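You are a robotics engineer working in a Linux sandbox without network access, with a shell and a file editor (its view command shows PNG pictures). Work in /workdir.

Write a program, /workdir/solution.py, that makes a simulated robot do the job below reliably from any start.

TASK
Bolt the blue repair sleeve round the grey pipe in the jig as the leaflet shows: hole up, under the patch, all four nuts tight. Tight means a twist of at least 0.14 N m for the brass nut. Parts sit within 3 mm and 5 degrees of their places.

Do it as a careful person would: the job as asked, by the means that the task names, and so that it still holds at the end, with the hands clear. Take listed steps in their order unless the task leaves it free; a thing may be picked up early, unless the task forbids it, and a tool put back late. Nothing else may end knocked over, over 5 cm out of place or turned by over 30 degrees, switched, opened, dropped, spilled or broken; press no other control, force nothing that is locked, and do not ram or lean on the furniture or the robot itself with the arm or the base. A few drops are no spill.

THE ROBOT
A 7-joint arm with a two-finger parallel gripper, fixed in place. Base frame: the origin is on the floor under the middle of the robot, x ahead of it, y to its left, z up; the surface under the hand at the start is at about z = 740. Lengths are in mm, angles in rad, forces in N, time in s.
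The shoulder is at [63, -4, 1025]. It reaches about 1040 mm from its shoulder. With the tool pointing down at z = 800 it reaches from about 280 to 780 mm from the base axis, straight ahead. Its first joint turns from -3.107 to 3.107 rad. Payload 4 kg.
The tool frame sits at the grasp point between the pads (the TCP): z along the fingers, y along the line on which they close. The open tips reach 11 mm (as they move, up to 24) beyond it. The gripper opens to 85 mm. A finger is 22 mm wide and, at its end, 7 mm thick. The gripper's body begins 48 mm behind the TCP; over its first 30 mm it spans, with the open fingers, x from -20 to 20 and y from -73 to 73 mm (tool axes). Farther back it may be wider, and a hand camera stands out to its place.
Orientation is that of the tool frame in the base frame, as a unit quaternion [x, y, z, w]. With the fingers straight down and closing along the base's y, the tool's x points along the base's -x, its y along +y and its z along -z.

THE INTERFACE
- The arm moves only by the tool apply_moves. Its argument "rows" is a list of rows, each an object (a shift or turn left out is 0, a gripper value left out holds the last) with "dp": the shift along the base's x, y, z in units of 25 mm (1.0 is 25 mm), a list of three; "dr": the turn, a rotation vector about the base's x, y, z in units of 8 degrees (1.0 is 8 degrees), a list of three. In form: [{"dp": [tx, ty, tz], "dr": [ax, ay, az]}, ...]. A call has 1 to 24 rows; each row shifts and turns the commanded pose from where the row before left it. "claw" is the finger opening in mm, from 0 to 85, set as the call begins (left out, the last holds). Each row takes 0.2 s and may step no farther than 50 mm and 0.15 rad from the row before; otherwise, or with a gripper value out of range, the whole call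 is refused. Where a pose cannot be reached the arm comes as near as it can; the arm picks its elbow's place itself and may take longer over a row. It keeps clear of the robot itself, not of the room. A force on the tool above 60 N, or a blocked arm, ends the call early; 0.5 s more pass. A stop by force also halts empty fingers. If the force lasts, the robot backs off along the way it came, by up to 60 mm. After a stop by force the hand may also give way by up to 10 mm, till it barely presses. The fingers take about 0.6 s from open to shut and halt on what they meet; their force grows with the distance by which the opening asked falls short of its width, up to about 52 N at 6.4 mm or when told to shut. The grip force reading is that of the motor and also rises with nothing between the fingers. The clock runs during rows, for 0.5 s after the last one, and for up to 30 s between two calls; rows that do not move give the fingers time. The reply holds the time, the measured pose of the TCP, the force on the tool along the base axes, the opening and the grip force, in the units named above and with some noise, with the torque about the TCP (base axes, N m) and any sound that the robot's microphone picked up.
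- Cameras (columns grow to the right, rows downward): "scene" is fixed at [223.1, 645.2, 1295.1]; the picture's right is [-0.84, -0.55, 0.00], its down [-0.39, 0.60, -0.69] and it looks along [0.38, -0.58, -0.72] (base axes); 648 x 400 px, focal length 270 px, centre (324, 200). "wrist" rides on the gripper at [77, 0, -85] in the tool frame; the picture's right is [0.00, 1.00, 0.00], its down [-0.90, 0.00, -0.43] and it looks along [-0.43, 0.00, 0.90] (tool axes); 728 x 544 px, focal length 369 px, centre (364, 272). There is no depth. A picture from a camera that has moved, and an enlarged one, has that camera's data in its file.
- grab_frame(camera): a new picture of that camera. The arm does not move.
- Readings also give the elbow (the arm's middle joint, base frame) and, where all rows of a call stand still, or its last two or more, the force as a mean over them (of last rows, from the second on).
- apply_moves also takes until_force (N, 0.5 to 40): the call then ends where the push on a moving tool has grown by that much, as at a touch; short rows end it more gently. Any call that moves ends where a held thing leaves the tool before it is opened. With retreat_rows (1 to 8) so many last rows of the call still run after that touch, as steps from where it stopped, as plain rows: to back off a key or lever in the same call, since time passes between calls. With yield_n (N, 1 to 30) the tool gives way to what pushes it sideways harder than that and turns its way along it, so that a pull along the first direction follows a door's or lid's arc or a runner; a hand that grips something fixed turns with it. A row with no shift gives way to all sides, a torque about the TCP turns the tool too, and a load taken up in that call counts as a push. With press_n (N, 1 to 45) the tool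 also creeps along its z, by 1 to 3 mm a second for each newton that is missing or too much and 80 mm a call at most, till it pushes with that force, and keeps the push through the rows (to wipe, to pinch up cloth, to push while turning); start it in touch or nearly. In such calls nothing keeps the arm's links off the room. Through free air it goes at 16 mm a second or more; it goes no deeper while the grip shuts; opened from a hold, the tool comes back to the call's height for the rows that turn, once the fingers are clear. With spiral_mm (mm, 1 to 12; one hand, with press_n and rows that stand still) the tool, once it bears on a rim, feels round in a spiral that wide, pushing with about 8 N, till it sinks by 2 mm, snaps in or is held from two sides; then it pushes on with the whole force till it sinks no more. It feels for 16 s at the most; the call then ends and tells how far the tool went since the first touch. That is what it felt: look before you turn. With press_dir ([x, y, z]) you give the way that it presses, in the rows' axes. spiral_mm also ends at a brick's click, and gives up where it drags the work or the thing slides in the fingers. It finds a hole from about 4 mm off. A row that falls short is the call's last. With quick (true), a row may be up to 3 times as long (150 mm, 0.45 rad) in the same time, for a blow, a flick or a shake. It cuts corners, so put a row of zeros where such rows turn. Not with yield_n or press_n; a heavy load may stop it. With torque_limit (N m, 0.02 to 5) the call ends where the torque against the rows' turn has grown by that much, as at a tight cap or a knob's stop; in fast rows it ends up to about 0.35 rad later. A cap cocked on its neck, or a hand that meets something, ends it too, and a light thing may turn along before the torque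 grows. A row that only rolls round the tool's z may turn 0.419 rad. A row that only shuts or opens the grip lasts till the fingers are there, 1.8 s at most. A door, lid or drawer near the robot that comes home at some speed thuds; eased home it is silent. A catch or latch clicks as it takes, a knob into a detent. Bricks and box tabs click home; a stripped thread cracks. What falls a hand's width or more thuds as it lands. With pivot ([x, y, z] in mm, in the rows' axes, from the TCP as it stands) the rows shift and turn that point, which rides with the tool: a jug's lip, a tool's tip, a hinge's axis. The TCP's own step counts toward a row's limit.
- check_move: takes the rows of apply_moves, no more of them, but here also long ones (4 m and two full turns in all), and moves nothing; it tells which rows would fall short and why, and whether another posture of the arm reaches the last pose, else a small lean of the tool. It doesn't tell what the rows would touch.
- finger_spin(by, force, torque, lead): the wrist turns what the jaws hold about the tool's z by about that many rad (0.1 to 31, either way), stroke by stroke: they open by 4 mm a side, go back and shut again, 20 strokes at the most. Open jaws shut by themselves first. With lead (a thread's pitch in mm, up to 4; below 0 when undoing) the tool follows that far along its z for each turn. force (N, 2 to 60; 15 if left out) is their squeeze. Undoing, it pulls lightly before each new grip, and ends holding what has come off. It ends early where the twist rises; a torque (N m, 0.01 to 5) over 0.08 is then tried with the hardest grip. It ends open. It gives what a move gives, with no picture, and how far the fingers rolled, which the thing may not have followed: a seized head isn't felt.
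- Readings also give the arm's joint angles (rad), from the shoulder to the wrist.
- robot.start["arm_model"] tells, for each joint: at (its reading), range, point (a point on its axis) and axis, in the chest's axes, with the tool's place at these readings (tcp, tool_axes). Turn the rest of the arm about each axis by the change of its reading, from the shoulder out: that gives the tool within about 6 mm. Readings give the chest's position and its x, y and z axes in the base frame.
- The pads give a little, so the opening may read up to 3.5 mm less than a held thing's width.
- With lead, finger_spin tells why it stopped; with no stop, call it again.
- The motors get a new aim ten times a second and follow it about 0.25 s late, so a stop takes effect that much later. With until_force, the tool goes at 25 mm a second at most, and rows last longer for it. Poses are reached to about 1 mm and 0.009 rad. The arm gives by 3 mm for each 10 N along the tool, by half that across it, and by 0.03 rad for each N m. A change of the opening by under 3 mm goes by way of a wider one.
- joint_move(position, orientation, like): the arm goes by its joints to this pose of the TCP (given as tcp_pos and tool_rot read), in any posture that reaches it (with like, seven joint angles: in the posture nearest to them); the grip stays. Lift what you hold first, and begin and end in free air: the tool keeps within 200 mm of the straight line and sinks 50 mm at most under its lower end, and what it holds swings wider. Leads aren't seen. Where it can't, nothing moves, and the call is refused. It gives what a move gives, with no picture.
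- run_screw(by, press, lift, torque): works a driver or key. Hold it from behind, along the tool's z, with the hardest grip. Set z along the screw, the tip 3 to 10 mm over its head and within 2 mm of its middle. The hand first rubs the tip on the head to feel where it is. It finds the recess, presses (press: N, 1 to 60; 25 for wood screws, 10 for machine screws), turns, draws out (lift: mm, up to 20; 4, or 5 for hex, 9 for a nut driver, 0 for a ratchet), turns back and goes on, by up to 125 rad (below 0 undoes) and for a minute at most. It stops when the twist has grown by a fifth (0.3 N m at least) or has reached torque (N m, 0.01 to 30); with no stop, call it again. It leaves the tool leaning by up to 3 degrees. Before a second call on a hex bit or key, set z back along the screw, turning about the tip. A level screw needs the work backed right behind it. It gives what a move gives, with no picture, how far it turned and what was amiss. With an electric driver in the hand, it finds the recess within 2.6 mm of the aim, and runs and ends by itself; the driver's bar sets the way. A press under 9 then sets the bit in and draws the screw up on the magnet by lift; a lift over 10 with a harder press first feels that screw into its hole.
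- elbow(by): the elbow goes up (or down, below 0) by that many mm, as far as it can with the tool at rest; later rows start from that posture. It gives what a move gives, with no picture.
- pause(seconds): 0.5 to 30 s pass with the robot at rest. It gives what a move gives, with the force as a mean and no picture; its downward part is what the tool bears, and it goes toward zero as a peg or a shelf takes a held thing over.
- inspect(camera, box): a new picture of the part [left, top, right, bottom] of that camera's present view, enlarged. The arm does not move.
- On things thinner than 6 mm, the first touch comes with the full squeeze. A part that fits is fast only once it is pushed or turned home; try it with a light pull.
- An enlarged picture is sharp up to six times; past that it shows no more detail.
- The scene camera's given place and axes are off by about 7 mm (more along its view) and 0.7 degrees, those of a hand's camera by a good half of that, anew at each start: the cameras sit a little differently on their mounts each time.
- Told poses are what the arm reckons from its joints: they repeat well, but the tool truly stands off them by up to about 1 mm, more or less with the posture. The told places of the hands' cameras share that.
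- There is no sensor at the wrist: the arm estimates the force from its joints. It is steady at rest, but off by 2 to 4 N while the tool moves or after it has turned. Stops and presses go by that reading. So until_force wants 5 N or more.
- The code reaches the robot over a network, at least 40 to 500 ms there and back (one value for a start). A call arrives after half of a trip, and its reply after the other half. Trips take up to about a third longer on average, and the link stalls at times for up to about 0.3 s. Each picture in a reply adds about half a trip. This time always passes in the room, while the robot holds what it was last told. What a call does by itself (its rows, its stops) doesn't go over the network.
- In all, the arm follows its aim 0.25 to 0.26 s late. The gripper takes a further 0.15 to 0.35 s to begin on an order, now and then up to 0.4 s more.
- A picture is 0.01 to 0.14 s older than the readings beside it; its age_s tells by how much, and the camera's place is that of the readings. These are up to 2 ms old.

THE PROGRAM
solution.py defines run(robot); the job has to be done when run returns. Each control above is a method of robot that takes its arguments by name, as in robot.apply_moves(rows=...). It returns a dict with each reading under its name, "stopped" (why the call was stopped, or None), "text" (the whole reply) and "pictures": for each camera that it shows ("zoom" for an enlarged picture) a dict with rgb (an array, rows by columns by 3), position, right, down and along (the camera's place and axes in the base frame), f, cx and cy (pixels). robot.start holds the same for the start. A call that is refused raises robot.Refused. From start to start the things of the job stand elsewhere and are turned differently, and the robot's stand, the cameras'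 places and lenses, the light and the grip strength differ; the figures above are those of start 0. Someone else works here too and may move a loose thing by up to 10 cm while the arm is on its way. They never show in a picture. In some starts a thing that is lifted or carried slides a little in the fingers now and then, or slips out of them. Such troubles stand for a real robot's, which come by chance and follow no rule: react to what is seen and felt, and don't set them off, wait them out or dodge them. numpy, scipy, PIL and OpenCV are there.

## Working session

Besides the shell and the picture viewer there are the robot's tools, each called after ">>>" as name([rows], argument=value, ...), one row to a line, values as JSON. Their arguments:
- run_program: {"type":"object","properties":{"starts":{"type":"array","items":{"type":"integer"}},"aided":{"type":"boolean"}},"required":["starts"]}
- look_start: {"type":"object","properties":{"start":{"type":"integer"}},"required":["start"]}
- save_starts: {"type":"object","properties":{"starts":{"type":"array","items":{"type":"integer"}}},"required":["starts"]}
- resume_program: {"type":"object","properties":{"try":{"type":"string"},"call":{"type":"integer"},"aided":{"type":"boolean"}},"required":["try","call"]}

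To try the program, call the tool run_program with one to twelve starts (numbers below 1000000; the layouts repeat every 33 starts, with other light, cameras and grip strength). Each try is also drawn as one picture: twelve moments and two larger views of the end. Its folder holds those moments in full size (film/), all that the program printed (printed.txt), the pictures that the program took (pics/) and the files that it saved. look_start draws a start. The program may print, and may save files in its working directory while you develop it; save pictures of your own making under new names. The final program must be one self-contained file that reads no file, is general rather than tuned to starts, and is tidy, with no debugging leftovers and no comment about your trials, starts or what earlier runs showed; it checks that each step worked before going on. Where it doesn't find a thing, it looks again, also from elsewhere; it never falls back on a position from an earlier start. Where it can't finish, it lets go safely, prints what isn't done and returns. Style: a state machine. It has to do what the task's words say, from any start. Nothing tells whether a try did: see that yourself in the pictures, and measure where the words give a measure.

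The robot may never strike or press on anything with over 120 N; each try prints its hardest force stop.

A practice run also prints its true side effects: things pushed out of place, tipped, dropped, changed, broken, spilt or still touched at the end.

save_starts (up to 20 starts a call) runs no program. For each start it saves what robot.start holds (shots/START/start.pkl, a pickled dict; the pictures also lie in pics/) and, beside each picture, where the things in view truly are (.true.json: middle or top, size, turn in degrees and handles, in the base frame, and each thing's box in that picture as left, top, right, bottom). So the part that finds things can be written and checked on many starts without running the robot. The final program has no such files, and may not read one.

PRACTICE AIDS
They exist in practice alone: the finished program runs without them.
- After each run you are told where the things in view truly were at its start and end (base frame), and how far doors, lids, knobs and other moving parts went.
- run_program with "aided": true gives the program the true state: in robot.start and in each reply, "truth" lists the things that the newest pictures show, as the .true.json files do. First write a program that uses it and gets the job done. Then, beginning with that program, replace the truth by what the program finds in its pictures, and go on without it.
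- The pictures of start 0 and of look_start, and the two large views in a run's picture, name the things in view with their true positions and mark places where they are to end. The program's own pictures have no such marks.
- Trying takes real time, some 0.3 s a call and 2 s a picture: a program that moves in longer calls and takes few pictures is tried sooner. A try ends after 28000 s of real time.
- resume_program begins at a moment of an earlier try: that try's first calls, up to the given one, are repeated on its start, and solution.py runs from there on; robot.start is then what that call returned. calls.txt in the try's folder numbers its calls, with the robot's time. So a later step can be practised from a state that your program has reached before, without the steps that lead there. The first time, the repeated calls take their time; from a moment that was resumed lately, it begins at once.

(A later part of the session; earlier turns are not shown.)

View /workdir/pics/a.png

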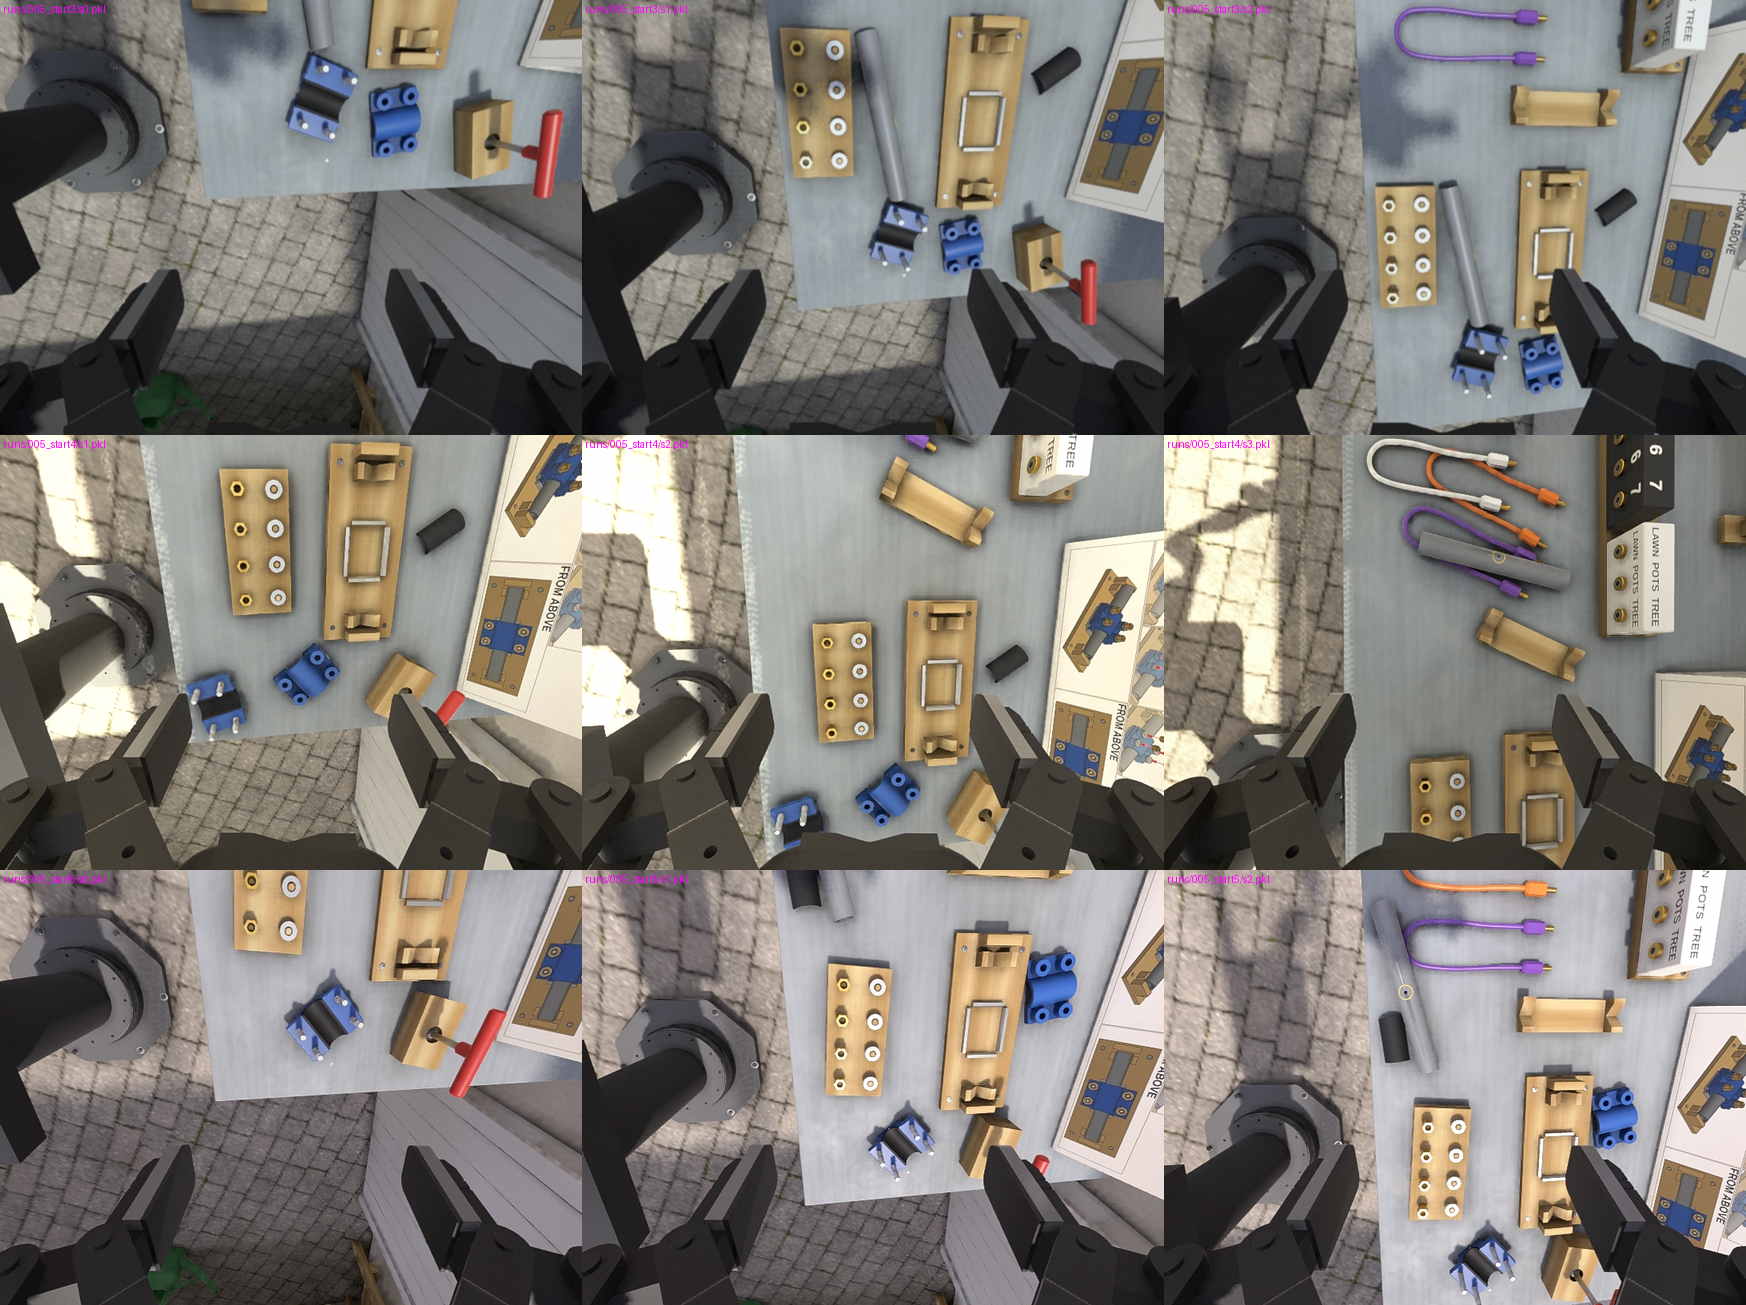

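>>> run_program(starts=[7,8,9,10,11,12,13,14,15,18,19,20], aided=true)

```text
start 7: the program ran to its end; ended at 10 s after 9 calls; force stops 0; side effects: none; picture: runs/006_start7/film.png
truly, at the start (base frame, mm): studded lower shell middle [564.0, 184.0, 766.0], turned 1.0 degrees; holed grey pipe middle [523.0, 588.0, 768.0], turned -144.0 degrees; rubber patch middle [485.0, 555.0, 748.0], turned -90.0 degrees; arched upper shell middle [651.0, 157.0, 750.0], turned 164.0 degrees; thick washer middle [515.0, 440.0, 767.0], turned -90.0 degrees; thick washer middle [515.0, 400.0, 767.0], turned -90.0 degrees; thick washer middle [515.0, 360.0, 767.0], turned -90.0 degrees; thick washer middle [515.0, 320.0, 767.0], turned -90.0 degrees; brass nut middle [475.0, 440.0, 771.0], turned -90.0 degrees; brass nut middle [475.0, 400.0, 771.0], turned -90.0 degrees; brass nut middle [475.0, 360.0, 771.0], turned -90.0 degrees; brass nut middle [475.0, 320.0, 771.0], turned -90.0 degrees
truly, at the end (base frame, mm): studded lower shell middle [564.0, 184.0, 766.0], turned 1.0 degrees; holed grey pipe middle [523.0, 588.0, 768.0], turned -144.0 degrees; rubber patch middle [485.0, 555.0, 748.0], turned -90.0 degrees; arched upper shell middle [651.0, 157.0, 750.0], turned 164.0 degrees; thick washer middle [515.0, 440.0, 767.0], turned -90.0 degrees; thick washer middle [515.0, 400.0, 767.0], turned -90.0 degrees; thick washer middle [515.0, 360.0, 767.0], turned -90.0 degrees; thick washer middle [515.0, 320.0, 767.0], turned -90.0 degrees; brass nut middle [475.0, 440.0, 771.0], turned -90.0 degrees; brass nut middle [475.0, 400.0, 771.0], turned -90.0 degrees; brass nut middle [475.0, 360.0, 771.0], turned -90.0 degrees; brass nut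 middle [475.0, 320.0, 771.0], turned -90.0 degrees; peg board middle [495.0, 380.0, 755.0], turned -90.0 degrees; purple drip tube middle [512.0, 664.0, 744.0]; pipe rest middle [660.0, 580.0, 752.0], turned 0.0 degrees; purple plug middle [611.0, 640.0, 747.0], turned -90.0 degrees

start 8: the program ran to its end; ended at 9 s after 9 calls; force stops 0; side effects: none; picture: runs/006_start8/film.png
truly, at the start (base frame, mm): studded lower shell middle [383.0, 75.0, 766.0], turned 166.0 degrees; holed grey pipe middle [552.0, 240.0, 770.0], turned -24.0 degrees; rubber patch middle [409.0, 416.0, 748.0], turned -27.0 degrees; arched upper shell middle [517.0, 53.0, 750.0], turned -151.0 degrees; thick washer middle [415.0, 306.0, 767.0], turned -88.0 degrees; thick washer middle [416.0, 266.0, 767.0], turned -88.0 degrees; thick washer middle [418.0, 226.0, 767.0], turned -88.0 degrees; brass nut middle [375.0, 305.0, 771.0], turned -88.0 degrees; brass nut middle [376.0, 265.0, 771.0], turned -88.0 degrees; brass nut middle [378.0, 225.0, 771.0], turned -88.0 degrees; brass nut middle [379.0, 185.0, 771.0], turned -88.0 degrees; peg board middle [397.0, 246.0, 755.0], turned -88.0 degrees; purple drip tube middle [412.0, 514.0, 744.0]; orange drip tube middle [412.0, 606.0, 744.0]; purple plug middle [511.0, 490.0, 747.0], turned -90.0 degrees; purple plug middle [511.0, 538.0, 747.0], turned -90.0 degrees
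truly, at the end (base frame, mm): studded lower shell middle [383.0, 75.0, 766.0], turned 166.0 degrees; holed grey pipe middle [552.0, 240.0, 770.0], turned -24.0 degrees; rubber patch middle [409.0, 416.0, 748.0], turned -27.0 degrees; arched upper shell middle [517.0, 53.0, 750.0], turned -151.0 degrees; thick washer middle [415.0, 306.0, 767.0], turned -88.0 degrees; thick washer middle [416.0, 266.0, 767.0], turned -88.0 degrees; brass nut middle [375.0, 305.0, 771.0], turned -88.0 degrees; brass nut middle [376.0, 265.0, 771.0], turned -88.0 degrees; brass nut middle [379.0, 185.0, 771.0], turned -88.0 degrees; purple plug middle [511.0, 490.0, 747.0], turned -90.0 degrees; purple plug middle [511.0, 538.0, 747.0], turned -90.0 degrees; pipe rest middle [560.0, 430.0, 752.0], turned 0.0 degrees; orange plug middle [511.0, 582.0, 747.0], turned -90.0 degrees; purple drip tube middle [412.0, 514.0, 744.0]; orange plug middle [511.0, 630.0, 747.0], turned -90.0 degrees; orange drip tube middle [412.0, 606.0, 744.0]

start 9: the program ran to its end; ended at 10 s after 9 calls; force stops 0; side effects: none; picture: runs/006_start9/film.png
truly, at the start (base frame, mm): studded lower shell middle [385.0, 134.0, 766.0], turned -150.0 degrees; holed grey pipe middle [662.0, 466.0, 753.0], turned -103.0 degrees; rubber patch middle [378.0, 512.0, 748.0], turned -81.0 degrees; arched upper shell middle [532.0, 138.0, 750.0], turned -77.0 degrees; thick washer middle [460.0, 374.0, 767.0], turned -117.0 degrees; thick washer middle [441.0, 338.0, 767.0], turned -117.0 degrees; thick washer middle [423.0, 303.0, 767.0], turned -117.0 degrees; thick washer middle [405.0, 267.0, 767.0], turned -117.0 degrees; brass nut middle [424.0, 392.0, 771.0], turned -117.0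 degrees; brass nut middle [406.0, 357.0, 771.0], turned -117.0 degrees; brass nut middle [387.0, 321.0, 771.0], turned -117.0 degrees; brass nut middle [369.0, 286.0, 771.0], turned -117.0 degrees; tee socket wrench middle [647.0, 177.0, 808.0], turned -70.0 degrees; wrench block middle [647.0, 177.0, 760.0], turned -70.0 degrees; peg board middle [414.0, 330.0, 755.0], turned -117.0 degrees; sleeve leaflet middle [833.0, 323.0, 873.0], turned -87.0 degrees
truly, at the end (base frame, mm): studded lower shell middle [385.0, 134.0, 766.0], turned -150.0 degrees; holed grey pipe middle [662.0, 466.0, 753.0], turned -103.0 degrees; rubber patch middle [378.0, 512.0, 748.0], turned -81.0 degrees; arched upper shell middle [532.0, 138.0, 750.0], turned -77.0 degrees; thick washer middle [460.0, 374.0, 767.0], turned -117.0 degrees; thick washer middle [441.0, 338.0, 767.0], turned -117.0 degrees; thick washer middle [423.0, 303.0, 767.0], turned -117.0 degrees; thick washer middle [405.0, 267.0, 767.0], turned -117.0 degrees; brass nut middle [424.0, 392.0, 771.0], turned -117.0 degrees; brass nut middle [406.0, 357.0, 771.0], turned -117.0 degrees; brass nut middle [387.0, 321.0, 771.0], turned -117.0 degrees; pipe rest middle [568.0, 527.0, 752.0], turned 6.0 degrees; purple plug middle [511.0, 590.0, 747.0], turned -90.0 degrees; purple plug middle [511.0, 638.0, 747.0], turned -90.0 degrees; purple drip tube middle [412.0, 614.0, 744.0]; peg board middle [414.0, 330.0, 755.0], turned -117.0 degrees

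start 10: the program ran to its end; ended at 19 s after 9 calls; force stops 0; side effects: none; picture: runs/006_start10/film.png
truly, at the start (base frame, mm): studded lower shell middle [429.0, 186.0, 766.0], turned 22.0 degrees; holed grey pipe middle [537.0, 671.0, 756.0], turned -4.0 degrees; rubber patch middle [498.0, 506.0, 748.0], turned -29.0 degrees; arched upper shell middle [545.0, 205.0, 750.0], turned 43.0 degrees; tee socket wrench middle [692.0, 241.0, 808.0], turned -78.0 degrees; wrench block middle [692.0, 241.0, 760.0], turned -78.0 degrees
truly, at the end (base frame, mm): studded lower shell middle [429.0, 186.0, 766.0], turned 22.0 degrees; holed grey pipe middle [537.0, 671.0, 756.0], turned -4.0 degrees; rubber patch middle [498.0, 506.0, 748.0], turned -29.0 degrees; arched upper shell middle [545.0, 205.0, 750.0], turned 43.0 degrees; thick washer middle [520.0, 414.0, 767.0], turned -97.0 degrees; thick washer middle [516.0, 374.0, 767.0], turned -97.0 degrees; thick washer middle [511.0, 334.0, 767.0], turned -97.0 degrees; thick washer middle [507.0, 295.0, 767.0], turned -97.0 degrees; brass nut middle [481.0, 418.0, 771.0], turned -97.0 degrees; brass nut middle [476.0, 379.0, 771.0], turned -97.0 degrees; brass nut middle [471.0, 339.0, 771.0], turned -97.0 degrees; brass nut middle [467.0, 299.0, 771.0], turned -97.0 degrees; peg board middle [494.0, 357.0, 755.0], turned -97.0 degrees; pipe rest middle [610.0, 580.0, 752.0], turned 0.0 degrees; purple plug middle [604.0, 634.0, 747.0], turned -100.0 degrees; purple drip tube middle [510.0, 675.0, 744.0]

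start 11: the program ran to its end; ended at 10 s after 9 calls; force stops 0; side effects: none; picture: runs/006_start11/film.png
truly, at the start (base frame, mm): studded lower shell middle [396.0, 1.0, 766.0], turned -145.0 degrees; holed grey pipe middle [504.0, 405.0, 758.0], turned -83.0 degrees; rubber patch middle [391.0, 310.0, 748.0], turned 150.0 degrees; arched upper shell middle [539.0, -9.0, 750.0], turned -112.0 degrees; thick washer middle [462.0, 231.0, 767.0], turned -88.0 degrees; thick washer middle [463.0, 191.0, 767.0], turned -88.0 degrees; thick washer middle [464.0, 151.0, 767.0], turned -88.0 degrees; thick washer middle [465.0, 111.0, 767.0], turned -88.0 degrees; brass nut middle [422.0, 230.0, 771.0], turned -88.0 degrees; brass nut middle [423.0, 190.0, 771.0], turned -88.0 degrees; brass nut middle [424.0, 150.0, 771.0], turned -88.0 degrees; brass nut middle [425.0, 110.0, 771.0], turned -88.0 degrees; peg board middle [444.0, 171.0, 755.0], turned -88.0 degrees; purple drip tube middle [348.0, 392.0, 744.0]; purple plug middle [449.0, 406.0, 747.0], turned -68.0 degrees; pipe rest middle [516.0, 368.0, 752.0], turned 21.0 degrees
truly, at the end (base frame, mm): studded lower shell middle [396.0, 1.0, 766.0], turned -145.0 degrees; holed grey pipe middle [504.0, 405.0, 758.0], turned -83.0 degrees; rubber patch middle [391.0, 310.0, 748.0], turned 150.0 degrees; arched upper shell middle [539.0, -9.0, 750.0], turned -112.0 degrees; purple plug middle [432.0, 451.0, 747.0], turned -69.0 degrees; orange plug middle [416.0, 492.0, 747.0], turned -68.0 degrees; purple plug middle [449.0, 406.0, 747.0], turned -68.0 degrees; pipe rest middle [516.0, 368.0, 752.0], turned 21.0 degrees; orange plug middle [398.0, 537.0, 747.0], turned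 -69.0 degrees; white plug middle [511.0, 624.0, 747.0], turned -90.0 degrees; purple drip tube middle [348.0, 392.0, 744.0]; white plug middle [511.0, 672.0, 747.0], turned -90.0 degrees; orange drip tube middle [315.0, 478.0, 744.0]; white drip tube middle [412.0, 648.0, 744.0]; blue plug middle [511.0, 716.0, 747.0], turned -90.0 degrees; peg board middle [444.0, 171.0, 755.0], turned -88.0 degrees

start 12: the program ran to its end; ended at 19 s after 9 calls; force stops 0; side effects: none; picture: runs/006_start12/film.png
truly, at the start (base frame, mm): studded lower shell middle [534.0, 130.0, 766.0], turned 1.0 degrees; holed grey pipe middle [516.0, 480.0, 753.0], turned 178.0 degrees; rubber patch middle [509.0, 543.0, 748.0], turned 72.0 degrees; arched upper shell middle [646.0, 141.0, 750.0], turned -91.0 degrees; thick washer middle [496.0, 373.0, 767.0], turned -96.0 degrees; thick washer middle [492.0, 333.0, 767.0], turned -96.0 degrees; thick washer middle [488.0, 293.0, 767.0], turned -96.0 degrees; thick washer middle [484.0, 253.0, 767.0], turned -96.0 degrees; brass nut middle [456.0, 377.0, 771.0], turned -96.0 degrees; brass nut middle [452.0, 337.0, 771.0], turned -96.0 degrees; brass nut middle [448.0, 297.0, 771.0], turned -96.0 degrees; brass nut middle [444.0, 258.0, 771.0], turned -96.0 degrees; tee socket wrench middle [735.0, 121.0, 808.0], turned -90.0 degrees
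truly, at the end (base frame, mm): studded lower shell middle [534.0, 130.0, 766.0], turned 1.0 degrees; holed grey pipe middle [516.0, 480.0, 753.0], turned 178.0 degrees; rubber patch middle [509.0, 543.0, 748.0], turned 72.0 degrees; arched upper shell middle [646.0, 141.0, 750.0], turned -91.0 degrees; thick washer middle [496.0, 373.0, 767.0], turned -96.0 degrees; thick washer middle [492.0, 333.0, 767.0], turned -96.0 degrees; thick washer middle [488.0, 293.0, 767.0], turned -96.0 degrees; thick washer middle [484.0, 253.0, 767.0], turned -96.0 degrees; brass nut middle [456.0, 377.0, 771.0], turned -96.0 degrees; brass nut middle [452.0, 337.0, 771.0], turned -96.0 degrees; brass nut middle [448.0, 297.0, 771.0], turned -96.0 degrees; brass nut middle [444.0, 258.0, 771.0], turned -96.0 degrees; purple drip tube middle [512.0, 614.0, 744.0]; purple plug middle [611.0, 590.0, 747.0], turned -90.0 degrees; pipe rest middle [660.0, 530.0, 752.0], turned 0.0 degrees; peg board middle [470.0, 315.0, 755.0], turned -96.0 degrees

start 13: the program ran to its end; ended at 10 s after 9 calls; force stops 0; side effects: none; picture: runs/006_start13/film.png
truly, at the start (base frame, mm): studded lower shell middle [426.0, 104.0, 766.0], turned 49.0 degrees; holed grey pipe middle [592.0, 337.0, 763.0], turned -164.0 degrees; rubber patch middle [437.0, 493.0, 748.0], turned -177.0 degrees; arched upper shell middle [560.0, 97.0, 750.0], turned 55.0 degrees; thick washer middle [435.0, 430.0, 767.0], turned -89.0 degrees; thick washer middle [436.0, 390.0, 767.0], turned -89.0 degrees; thick washer middle [437.0, 350.0, 767.0], turned -89.0 degrees; thick washer middle [438.0, 310.0, 767.0], turned -89.0 degrees; brass nut middle [395.0, 429.0, 771.0], turned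 -89.0 degrees; brass nut middle [396.0, 389.0, 771.0], turned -89.0 degrees; brass nut middle [397.0, 349.0, 771.0], turned -89.0 degrees; brass nut middle [398.0, 309.0, 771.0], turned -89.0 degrees; tee socket wrench middle [661.0, 71.0, 808.0], turned -95.0 degrees; peg board middle [416.0, 370.0, 755.0], turned -89.0 degrees; wrench block middle [661.0, 71.0, 760.0], turned -95.0 degrees; pipe rest middle [610.0, 480.0, 752.0], turned 0.0 degrees
truly, at the end (base frame, mm): studded lower shell middle [426.0, 104.0, 766.0], turned 49.0 degrees; holed grey pipe middle [592.0, 337.0, 763.0], turned -164.0 degrees; rubber patch middle [437.0, 493.0, 748.0], turned -177.0 degrees; arched upper shell middle [560.0, 97.0, 750.0], turned 55.0 degrees; thick washer middle [435.0, 430.0, 767.0], turned -89.0 degrees; thick washer middle [436.0, 390.0, 767.0], turned -89.0 degrees; thick washer middle [437.0, 350.0, 767.0], turned -89.0 degrees; thick washer middle [438.0, 310.0, 767.0], turned -89.0 degrees; brass nut middle [396.0, 389.0, 771.0], turned -89.0 degrees; brass nut middle [397.0, 349.0, 771.0], turned -89.0 degrees; brass nut middle [398.0, 309.0, 771.0], turned -89.0 degrees; purple plug middle [561.0, 540.0, 747.0], turned -90.0 degrees; purple drip tube middle [462.0, 564.0, 744.0]; pipe rest middle [610.0, 480.0, 752.0], turned 0.0 degrees; purple plug middle [561.0, 588.0, 747.0], turned -90.0 degrees; peg board middle [416.0, 370.0, 755.0], turned -89.0 degrees

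start 14: the program ran to its end; ended at 12 s after 9 calls; force stops 0; side effects: none; picture: runs/006_start14/film.png
truly, at the start (base frame, mm): studded lower shell middle [524.0, 92.0, 766.0], turned -165.0 degrees; holed grey pipe middle [595.0, 431.0, 753.0], turned 171.0 degrees; rubber patch middle [432.0, 421.0, 748.0], turned 138.0 degrees; arched upper shell middle [633.0, 72.0, 750.0], turned -95.0 degrees; thick washer middle [560.0, 316.0, 767.0], turned -118.0 degrees; thick washer middle [542.0, 281.0, 767.0], turned -118.0 degrees; thick washer middle [523.0, 245.0, 767.0], turned -118.0 degrees; brass nut middle [525.0, 335.0, 771.0], turned -118.0 degrees; brass nut middle [506.0, 299.0, 771.0], turned -118.0 degrees; brass nut middle [488.0, 264.0, 771.0], turned -118.0 degrees
truly, at the end (base frame, mm): studded lower shell middle [524.0, 92.0, 766.0], turned -165.0 degrees; holed grey pipe middle [595.0, 431.0, 753.0], turned 171.0 degrees; rubber patch middle [432.0, 421.0, 748.0], turned 138.0 degrees; arched upper shell middle [633.0, 72.0, 750.0], turned -95.0 degrees; thick washer middle [560.0, 316.0, 767.0], turned -118.0 degrees; thick washer middle [542.0, 281.0, 767.0], turned -118.0 degrees; brass nut middle [525.0, 335.0, 771.0], turned -118.0 degrees; brass nut middle [506.0, 299.0, 771.0], turned -118.0 degrees; purple drip tube middle [512.0, 564.0, 744.0]; purple plug middle [611.0, 540.0, 747.0], turned -90.0 degrees; pipe rest middle [631.0, 467.0, 752.0], turned -14.0 degrees; purple plug middle [611.0, 588.0, 747.0], turned -90.0 degrees; orange drip tube middle [512.0, 656.0, 744.0]; orange plug middle [611.0, 632.0, 747.0], turned -90.0 degrees; peg board middle [515.0, 272.0, 755.0], turned -118.0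 degrees; orange plug middle [611.0, 680.0, 747.0], turned -90.0 degrees

start 15: the program ran to its end; ended at 12 s after 9 calls; force stops 0; side effects: none; picture: runs/006_start15/film.png
truly, at the start (base frame, mm): studded lower shell middle [453.0, 116.0, 766.0], turned 106.0 degrees; holed grey pipe middle [751.0, 312.0, 753.0], turned -94.0 degrees; rubber patch middle [678.0, 602.0, 748.0], turned 179.0 degrees; arched upper shell middle [560.0, 126.0, 750.0], turned -85.0 degrees; thick washer middle [547.0, 430.0, 767.0], turned -86.0 degrees; thick washer middle [550.0, 390.0, 767.0], turned -86.0 degrees; thick washer middle [552.0, 350.0, 767.0], turned -86.0 degrees; thick washer middle [555.0, 310.0, 767.0], turned -86.0 degrees; brass nut middle [507.0, 427.0, 771.0], turned -86.0 degrees; brass nut middle [510.0, 387.0, 771.0], turned -86.0 degrees; brass nut middle [512.0, 347.0, 771.0], turned -86.0 degrees; brass nut middle [515.0, 307.0, 771.0], turned -86.0 degrees
truly, at the end (base frame, mm): studded lower shell middle [453.0, 116.0, 766.0], turned 106.0 degrees; holed grey pipe middle [751.0, 312.0, 753.0], turned -94.0 degrees; rubber patch middle [678.0, 602.0, 748.0], turned 179.0 degrees; arched upper shell middle [560.0, 126.0, 750.0], turned -85.0 degrees; thick washer middle [547.0, 430.0, 767.0], turned -86.0 degrees; thick washer middle [550.0, 390.0, 767.0], turned -86.0 degrees; thick washer middle [552.0, 350.0, 767.0], turned -86.0 degrees; thick washer middle [555.0, 310.0, 767.0], turned -86.0 degrees; brass nut middle [507.0, 427.0, 771.0], turned -86.0 degrees; brass nut middle [510.0, 387.0, 771.0], turned -86.0 degrees; brass nut middle [512.0, 347.0, 771.0], turned -86.0 degrees; brass nut middle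 [515.0, 307.0, 771.0], turned -86.0 degrees; peg board middle [531.0, 369.0, 755.0], turned -86.0 degrees; purple drip tube middle [512.0, 614.0, 744.0]; purple plug middle [611.0, 590.0, 747.0], turned -90.0 degrees; pipe rest middle [660.0, 530.0, 752.0], turned 0.0 degrees

start 18: the program ran to its end; ended at 10 s after 9 calls; force stops 0; side effects: none; picture: runs/006_start18/film.png
truly, at the start (base frame, mm): studded lower shell middle [508.0, 44.0, 766.0], turned 38.0 degrees; holed grey pipe middle [686.0, 299.0, 763.0], turned 19.0 degrees; rubber patch middle [487.0, 356.0, 748.0], turned 180.0 degrees; arched upper shell middle [627.0, 11.0, 750.0], turned -86.0 degrees; thick washer middle [533.0, 282.0, 767.0], turned -108.0 degrees; thick washer middle [520.0, 244.0, 767.0], turned -108.0 degrees; thick washer middle [507.0, 206.0, 767.0], turned -108.0 degrees; thick washer middle [495.0, 168.0, 767.0], turned -108.0 degrees; brass nut middle [495.0, 295.0, 771.0], turned -108.0 degrees; brass nut middle [482.0, 257.0, 771.0], turned -108.0 degrees; brass nut middle [469.0, 219.0, 771.0], turned -108.0 degrees; brass nut middle [457.0, 181.0, 771.0], turned -108.0 degrees; peg board middle [495.0, 232.0, 755.0], turned -108.0 degrees; purple drip tube middle [512.0, 514.0, 744.0]
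truly, at the end (base frame, mm): studded lower shell middle [508.0, 44.0, 766.0], turned 38.0 degrees; holed grey pipe middle [686.0, 299.0, 763.0], turned 19.0 degrees; rubber patch middle [487.0, 356.0, 748.0], turned 180.0 degrees; arched upper shell middle [627.0, 11.0, 750.0], turned -86.0 degrees; thick washer middle [533.0, 282.0, 767.0], turned -108.0 degrees; thick washer middle [520.0, 244.0, 767.0], turned -108.0 degrees; thick washer middle [507.0, 206.0, 767.0], turned -108.0 degrees; thick washer middle [495.0, 168.0, 767.0], turned -108.0 degrees; brass nut middle [495.0, 295.0, 771.0], turned -108.0 degrees; brass nut middle [482.0, 257.0, 771.0], turned -108.0 degrees; brass nut middle [469.0, 219.0, 771.0], turned -108.0 degrees; brass nut middle [457.0, 181.0, 771.0], turned -108.0 degrees; purple drip tube middle [512.0, 514.0, 744.0]; purple plug middle [611.0, 490.0, 747.0], turned -90.0 degrees; purple plug middle [611.0, 538.0, 747.0], turned -90.0 degrees; orange drip tube middle [512.0, 606.0, 744.0]

start 19: the program ran to its end; ended at 21 s after 9 calls; force stops 0; side effects: none; picture: runs/006_start19/film.png
truly, at the start (base frame, mm): studded lower shell middle [533.0, 86.0, 766.0], turned 65.0 degrees; holed grey pipe middle [621.0, 497.0, 753.0], turned 173.0 degrees; rubber patch middle [509.0, 438.0, 748.0], turned -162.0 degrees; arched upper shell middle [647.0, 43.0, 750.0], turned -33.0 degrees; tee socket wrench middle [745.0, 35.0, 808.0], turned -90.0 degrees; wrench block middle [745.0, 35.0, 760.0], turned -90.0 degrees
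truly, at the end (base frame, mm): studded lower shell middle [533.0, 86.0, 766.0], turned 65.0 degrees; holed grey pipe middle [621.0, 497.0, 753.0], turned 173.0 degrees; rubber patch middle [509.0, 438.0, 748.0], turned -162.0 degrees; arched upper shell middle [647.0, 43.0, 750.0], turned -33.0 degrees; thick washer middle [490.0, 364.0, 767.0], turned -66.0 degrees; thick washer middle [506.0, 328.0, 767.0], turned -66.0 degrees; thick washer middle [522.0, 291.0, 767.0], turned -66.0 degrees; thick washer middle [538.0, 254.0, 767.0], turned -66.0 degrees; brass nut middle [454.0, 348.0, 771.0], turned -66.0 degrees; brass nut middle [470.0, 312.0, 771.0], turned -66.0 degrees; brass nut middle [486.0, 275.0, 771.0], turned -66.0 degrees; purple drip tube middle [501.0, 512.0, 744.0]; purple plug middle [601.0, 479.0, 747.0], turned -95.0 degrees; purple plug middle [600.0, 542.0, 747.0], turned -88.0 degrees; orange drip tube middle [512.0, 606.0, 744.0]; orange plug middle [611.0, 582.0, 747.0], turned -90.0 degrees

start 20: the program ran to its end; ended at 10 s after 9 calls; force stops 0; side effects: none; picture: runs/006_start20/film.png
truly, at the start (base frame, mm): studded lower shell middle [546.0, 36.0, 766.0], turned -92.0 degrees; holed grey pipe middle [710.0, 229.0, 770.0], turned -1.0 degrees; rubber patch middle [626.0, 360.0, 748.0], turned -166.0 degrees; arched upper shell middle [683.0, 51.0, 750.0], turned -61.0 degrees; thick washer middle [552.0, 377.0, 767.0], turned -91.0 degrees; thick washer middle [552.0, 337.0, 767.0], turned -91.0 degrees; thick washer middle [551.0, 297.0, 767.0], turned -91.0 degrees; thick washer middle [551.0, 257.0, 767.0], turned -91.0 degrees; brass nut middle [512.0, 378.0, 771.0], turned -91.0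 degrees; brass nut middle [512.0, 338.0, 771.0], turned -91.0 degrees; brass nut middle [511.0, 298.0, 771.0], turned -91.0 degrees; brass nut middle [511.0, 258.0, 771.0], turned -91.0 degrees; peg board middle [531.0, 318.0, 755.0], turned -91.0 degrees; tee socket wrench middle [827.0, 16.0, 808.0], turned -93.0 degrees; wrench block middle [827.0, 16.0, 760.0], turned -93.0 degrees
truly, at the end (base frame, mm): studded lower shell middle [546.0, 36.0, 766.0], turned -92.0 degrees; holed grey pipe middle [710.0, 229.0, 770.0], turned -1.0 degrees; rubber patch middle [626.0, 360.0, 748.0], turned -166.0 degrees; arched upper shell middle [683.0, 51.0, 750.0], turned -61.0 degrees; thick washer middle [552.0, 377.0, 767.0], turned -91.0 degrees; thick washer middle [552.0, 337.0, 767.0], turned -91.0 degrees; thick washer middle [551.0, 297.0, 767.0], turned -91.0 degrees; thick washer middle [551.0, 257.0, 767.0], turned -91.0 degrees; brass nut middle [512.0, 378.0, 771.0], turned -91.0 degrees; brass nut middle [512.0, 338.0, 771.0], turned -91.0 degrees; brass nut middle [511.0, 298.0, 771.0], turned -91.0 degrees; brass nut middle [511.0, 258.0, 771.0], turned -91.0 degrees; purple drip tube middle [562.0, 514.0, 744.0]; orange drip tube middle [562.0, 606.0, 744.0]; purple plug middle [661.0, 490.0, 747.0], turned -90.0 degrees; peg board middle [531.0, 318.0, 755.0], turned -91.0 degrees
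```

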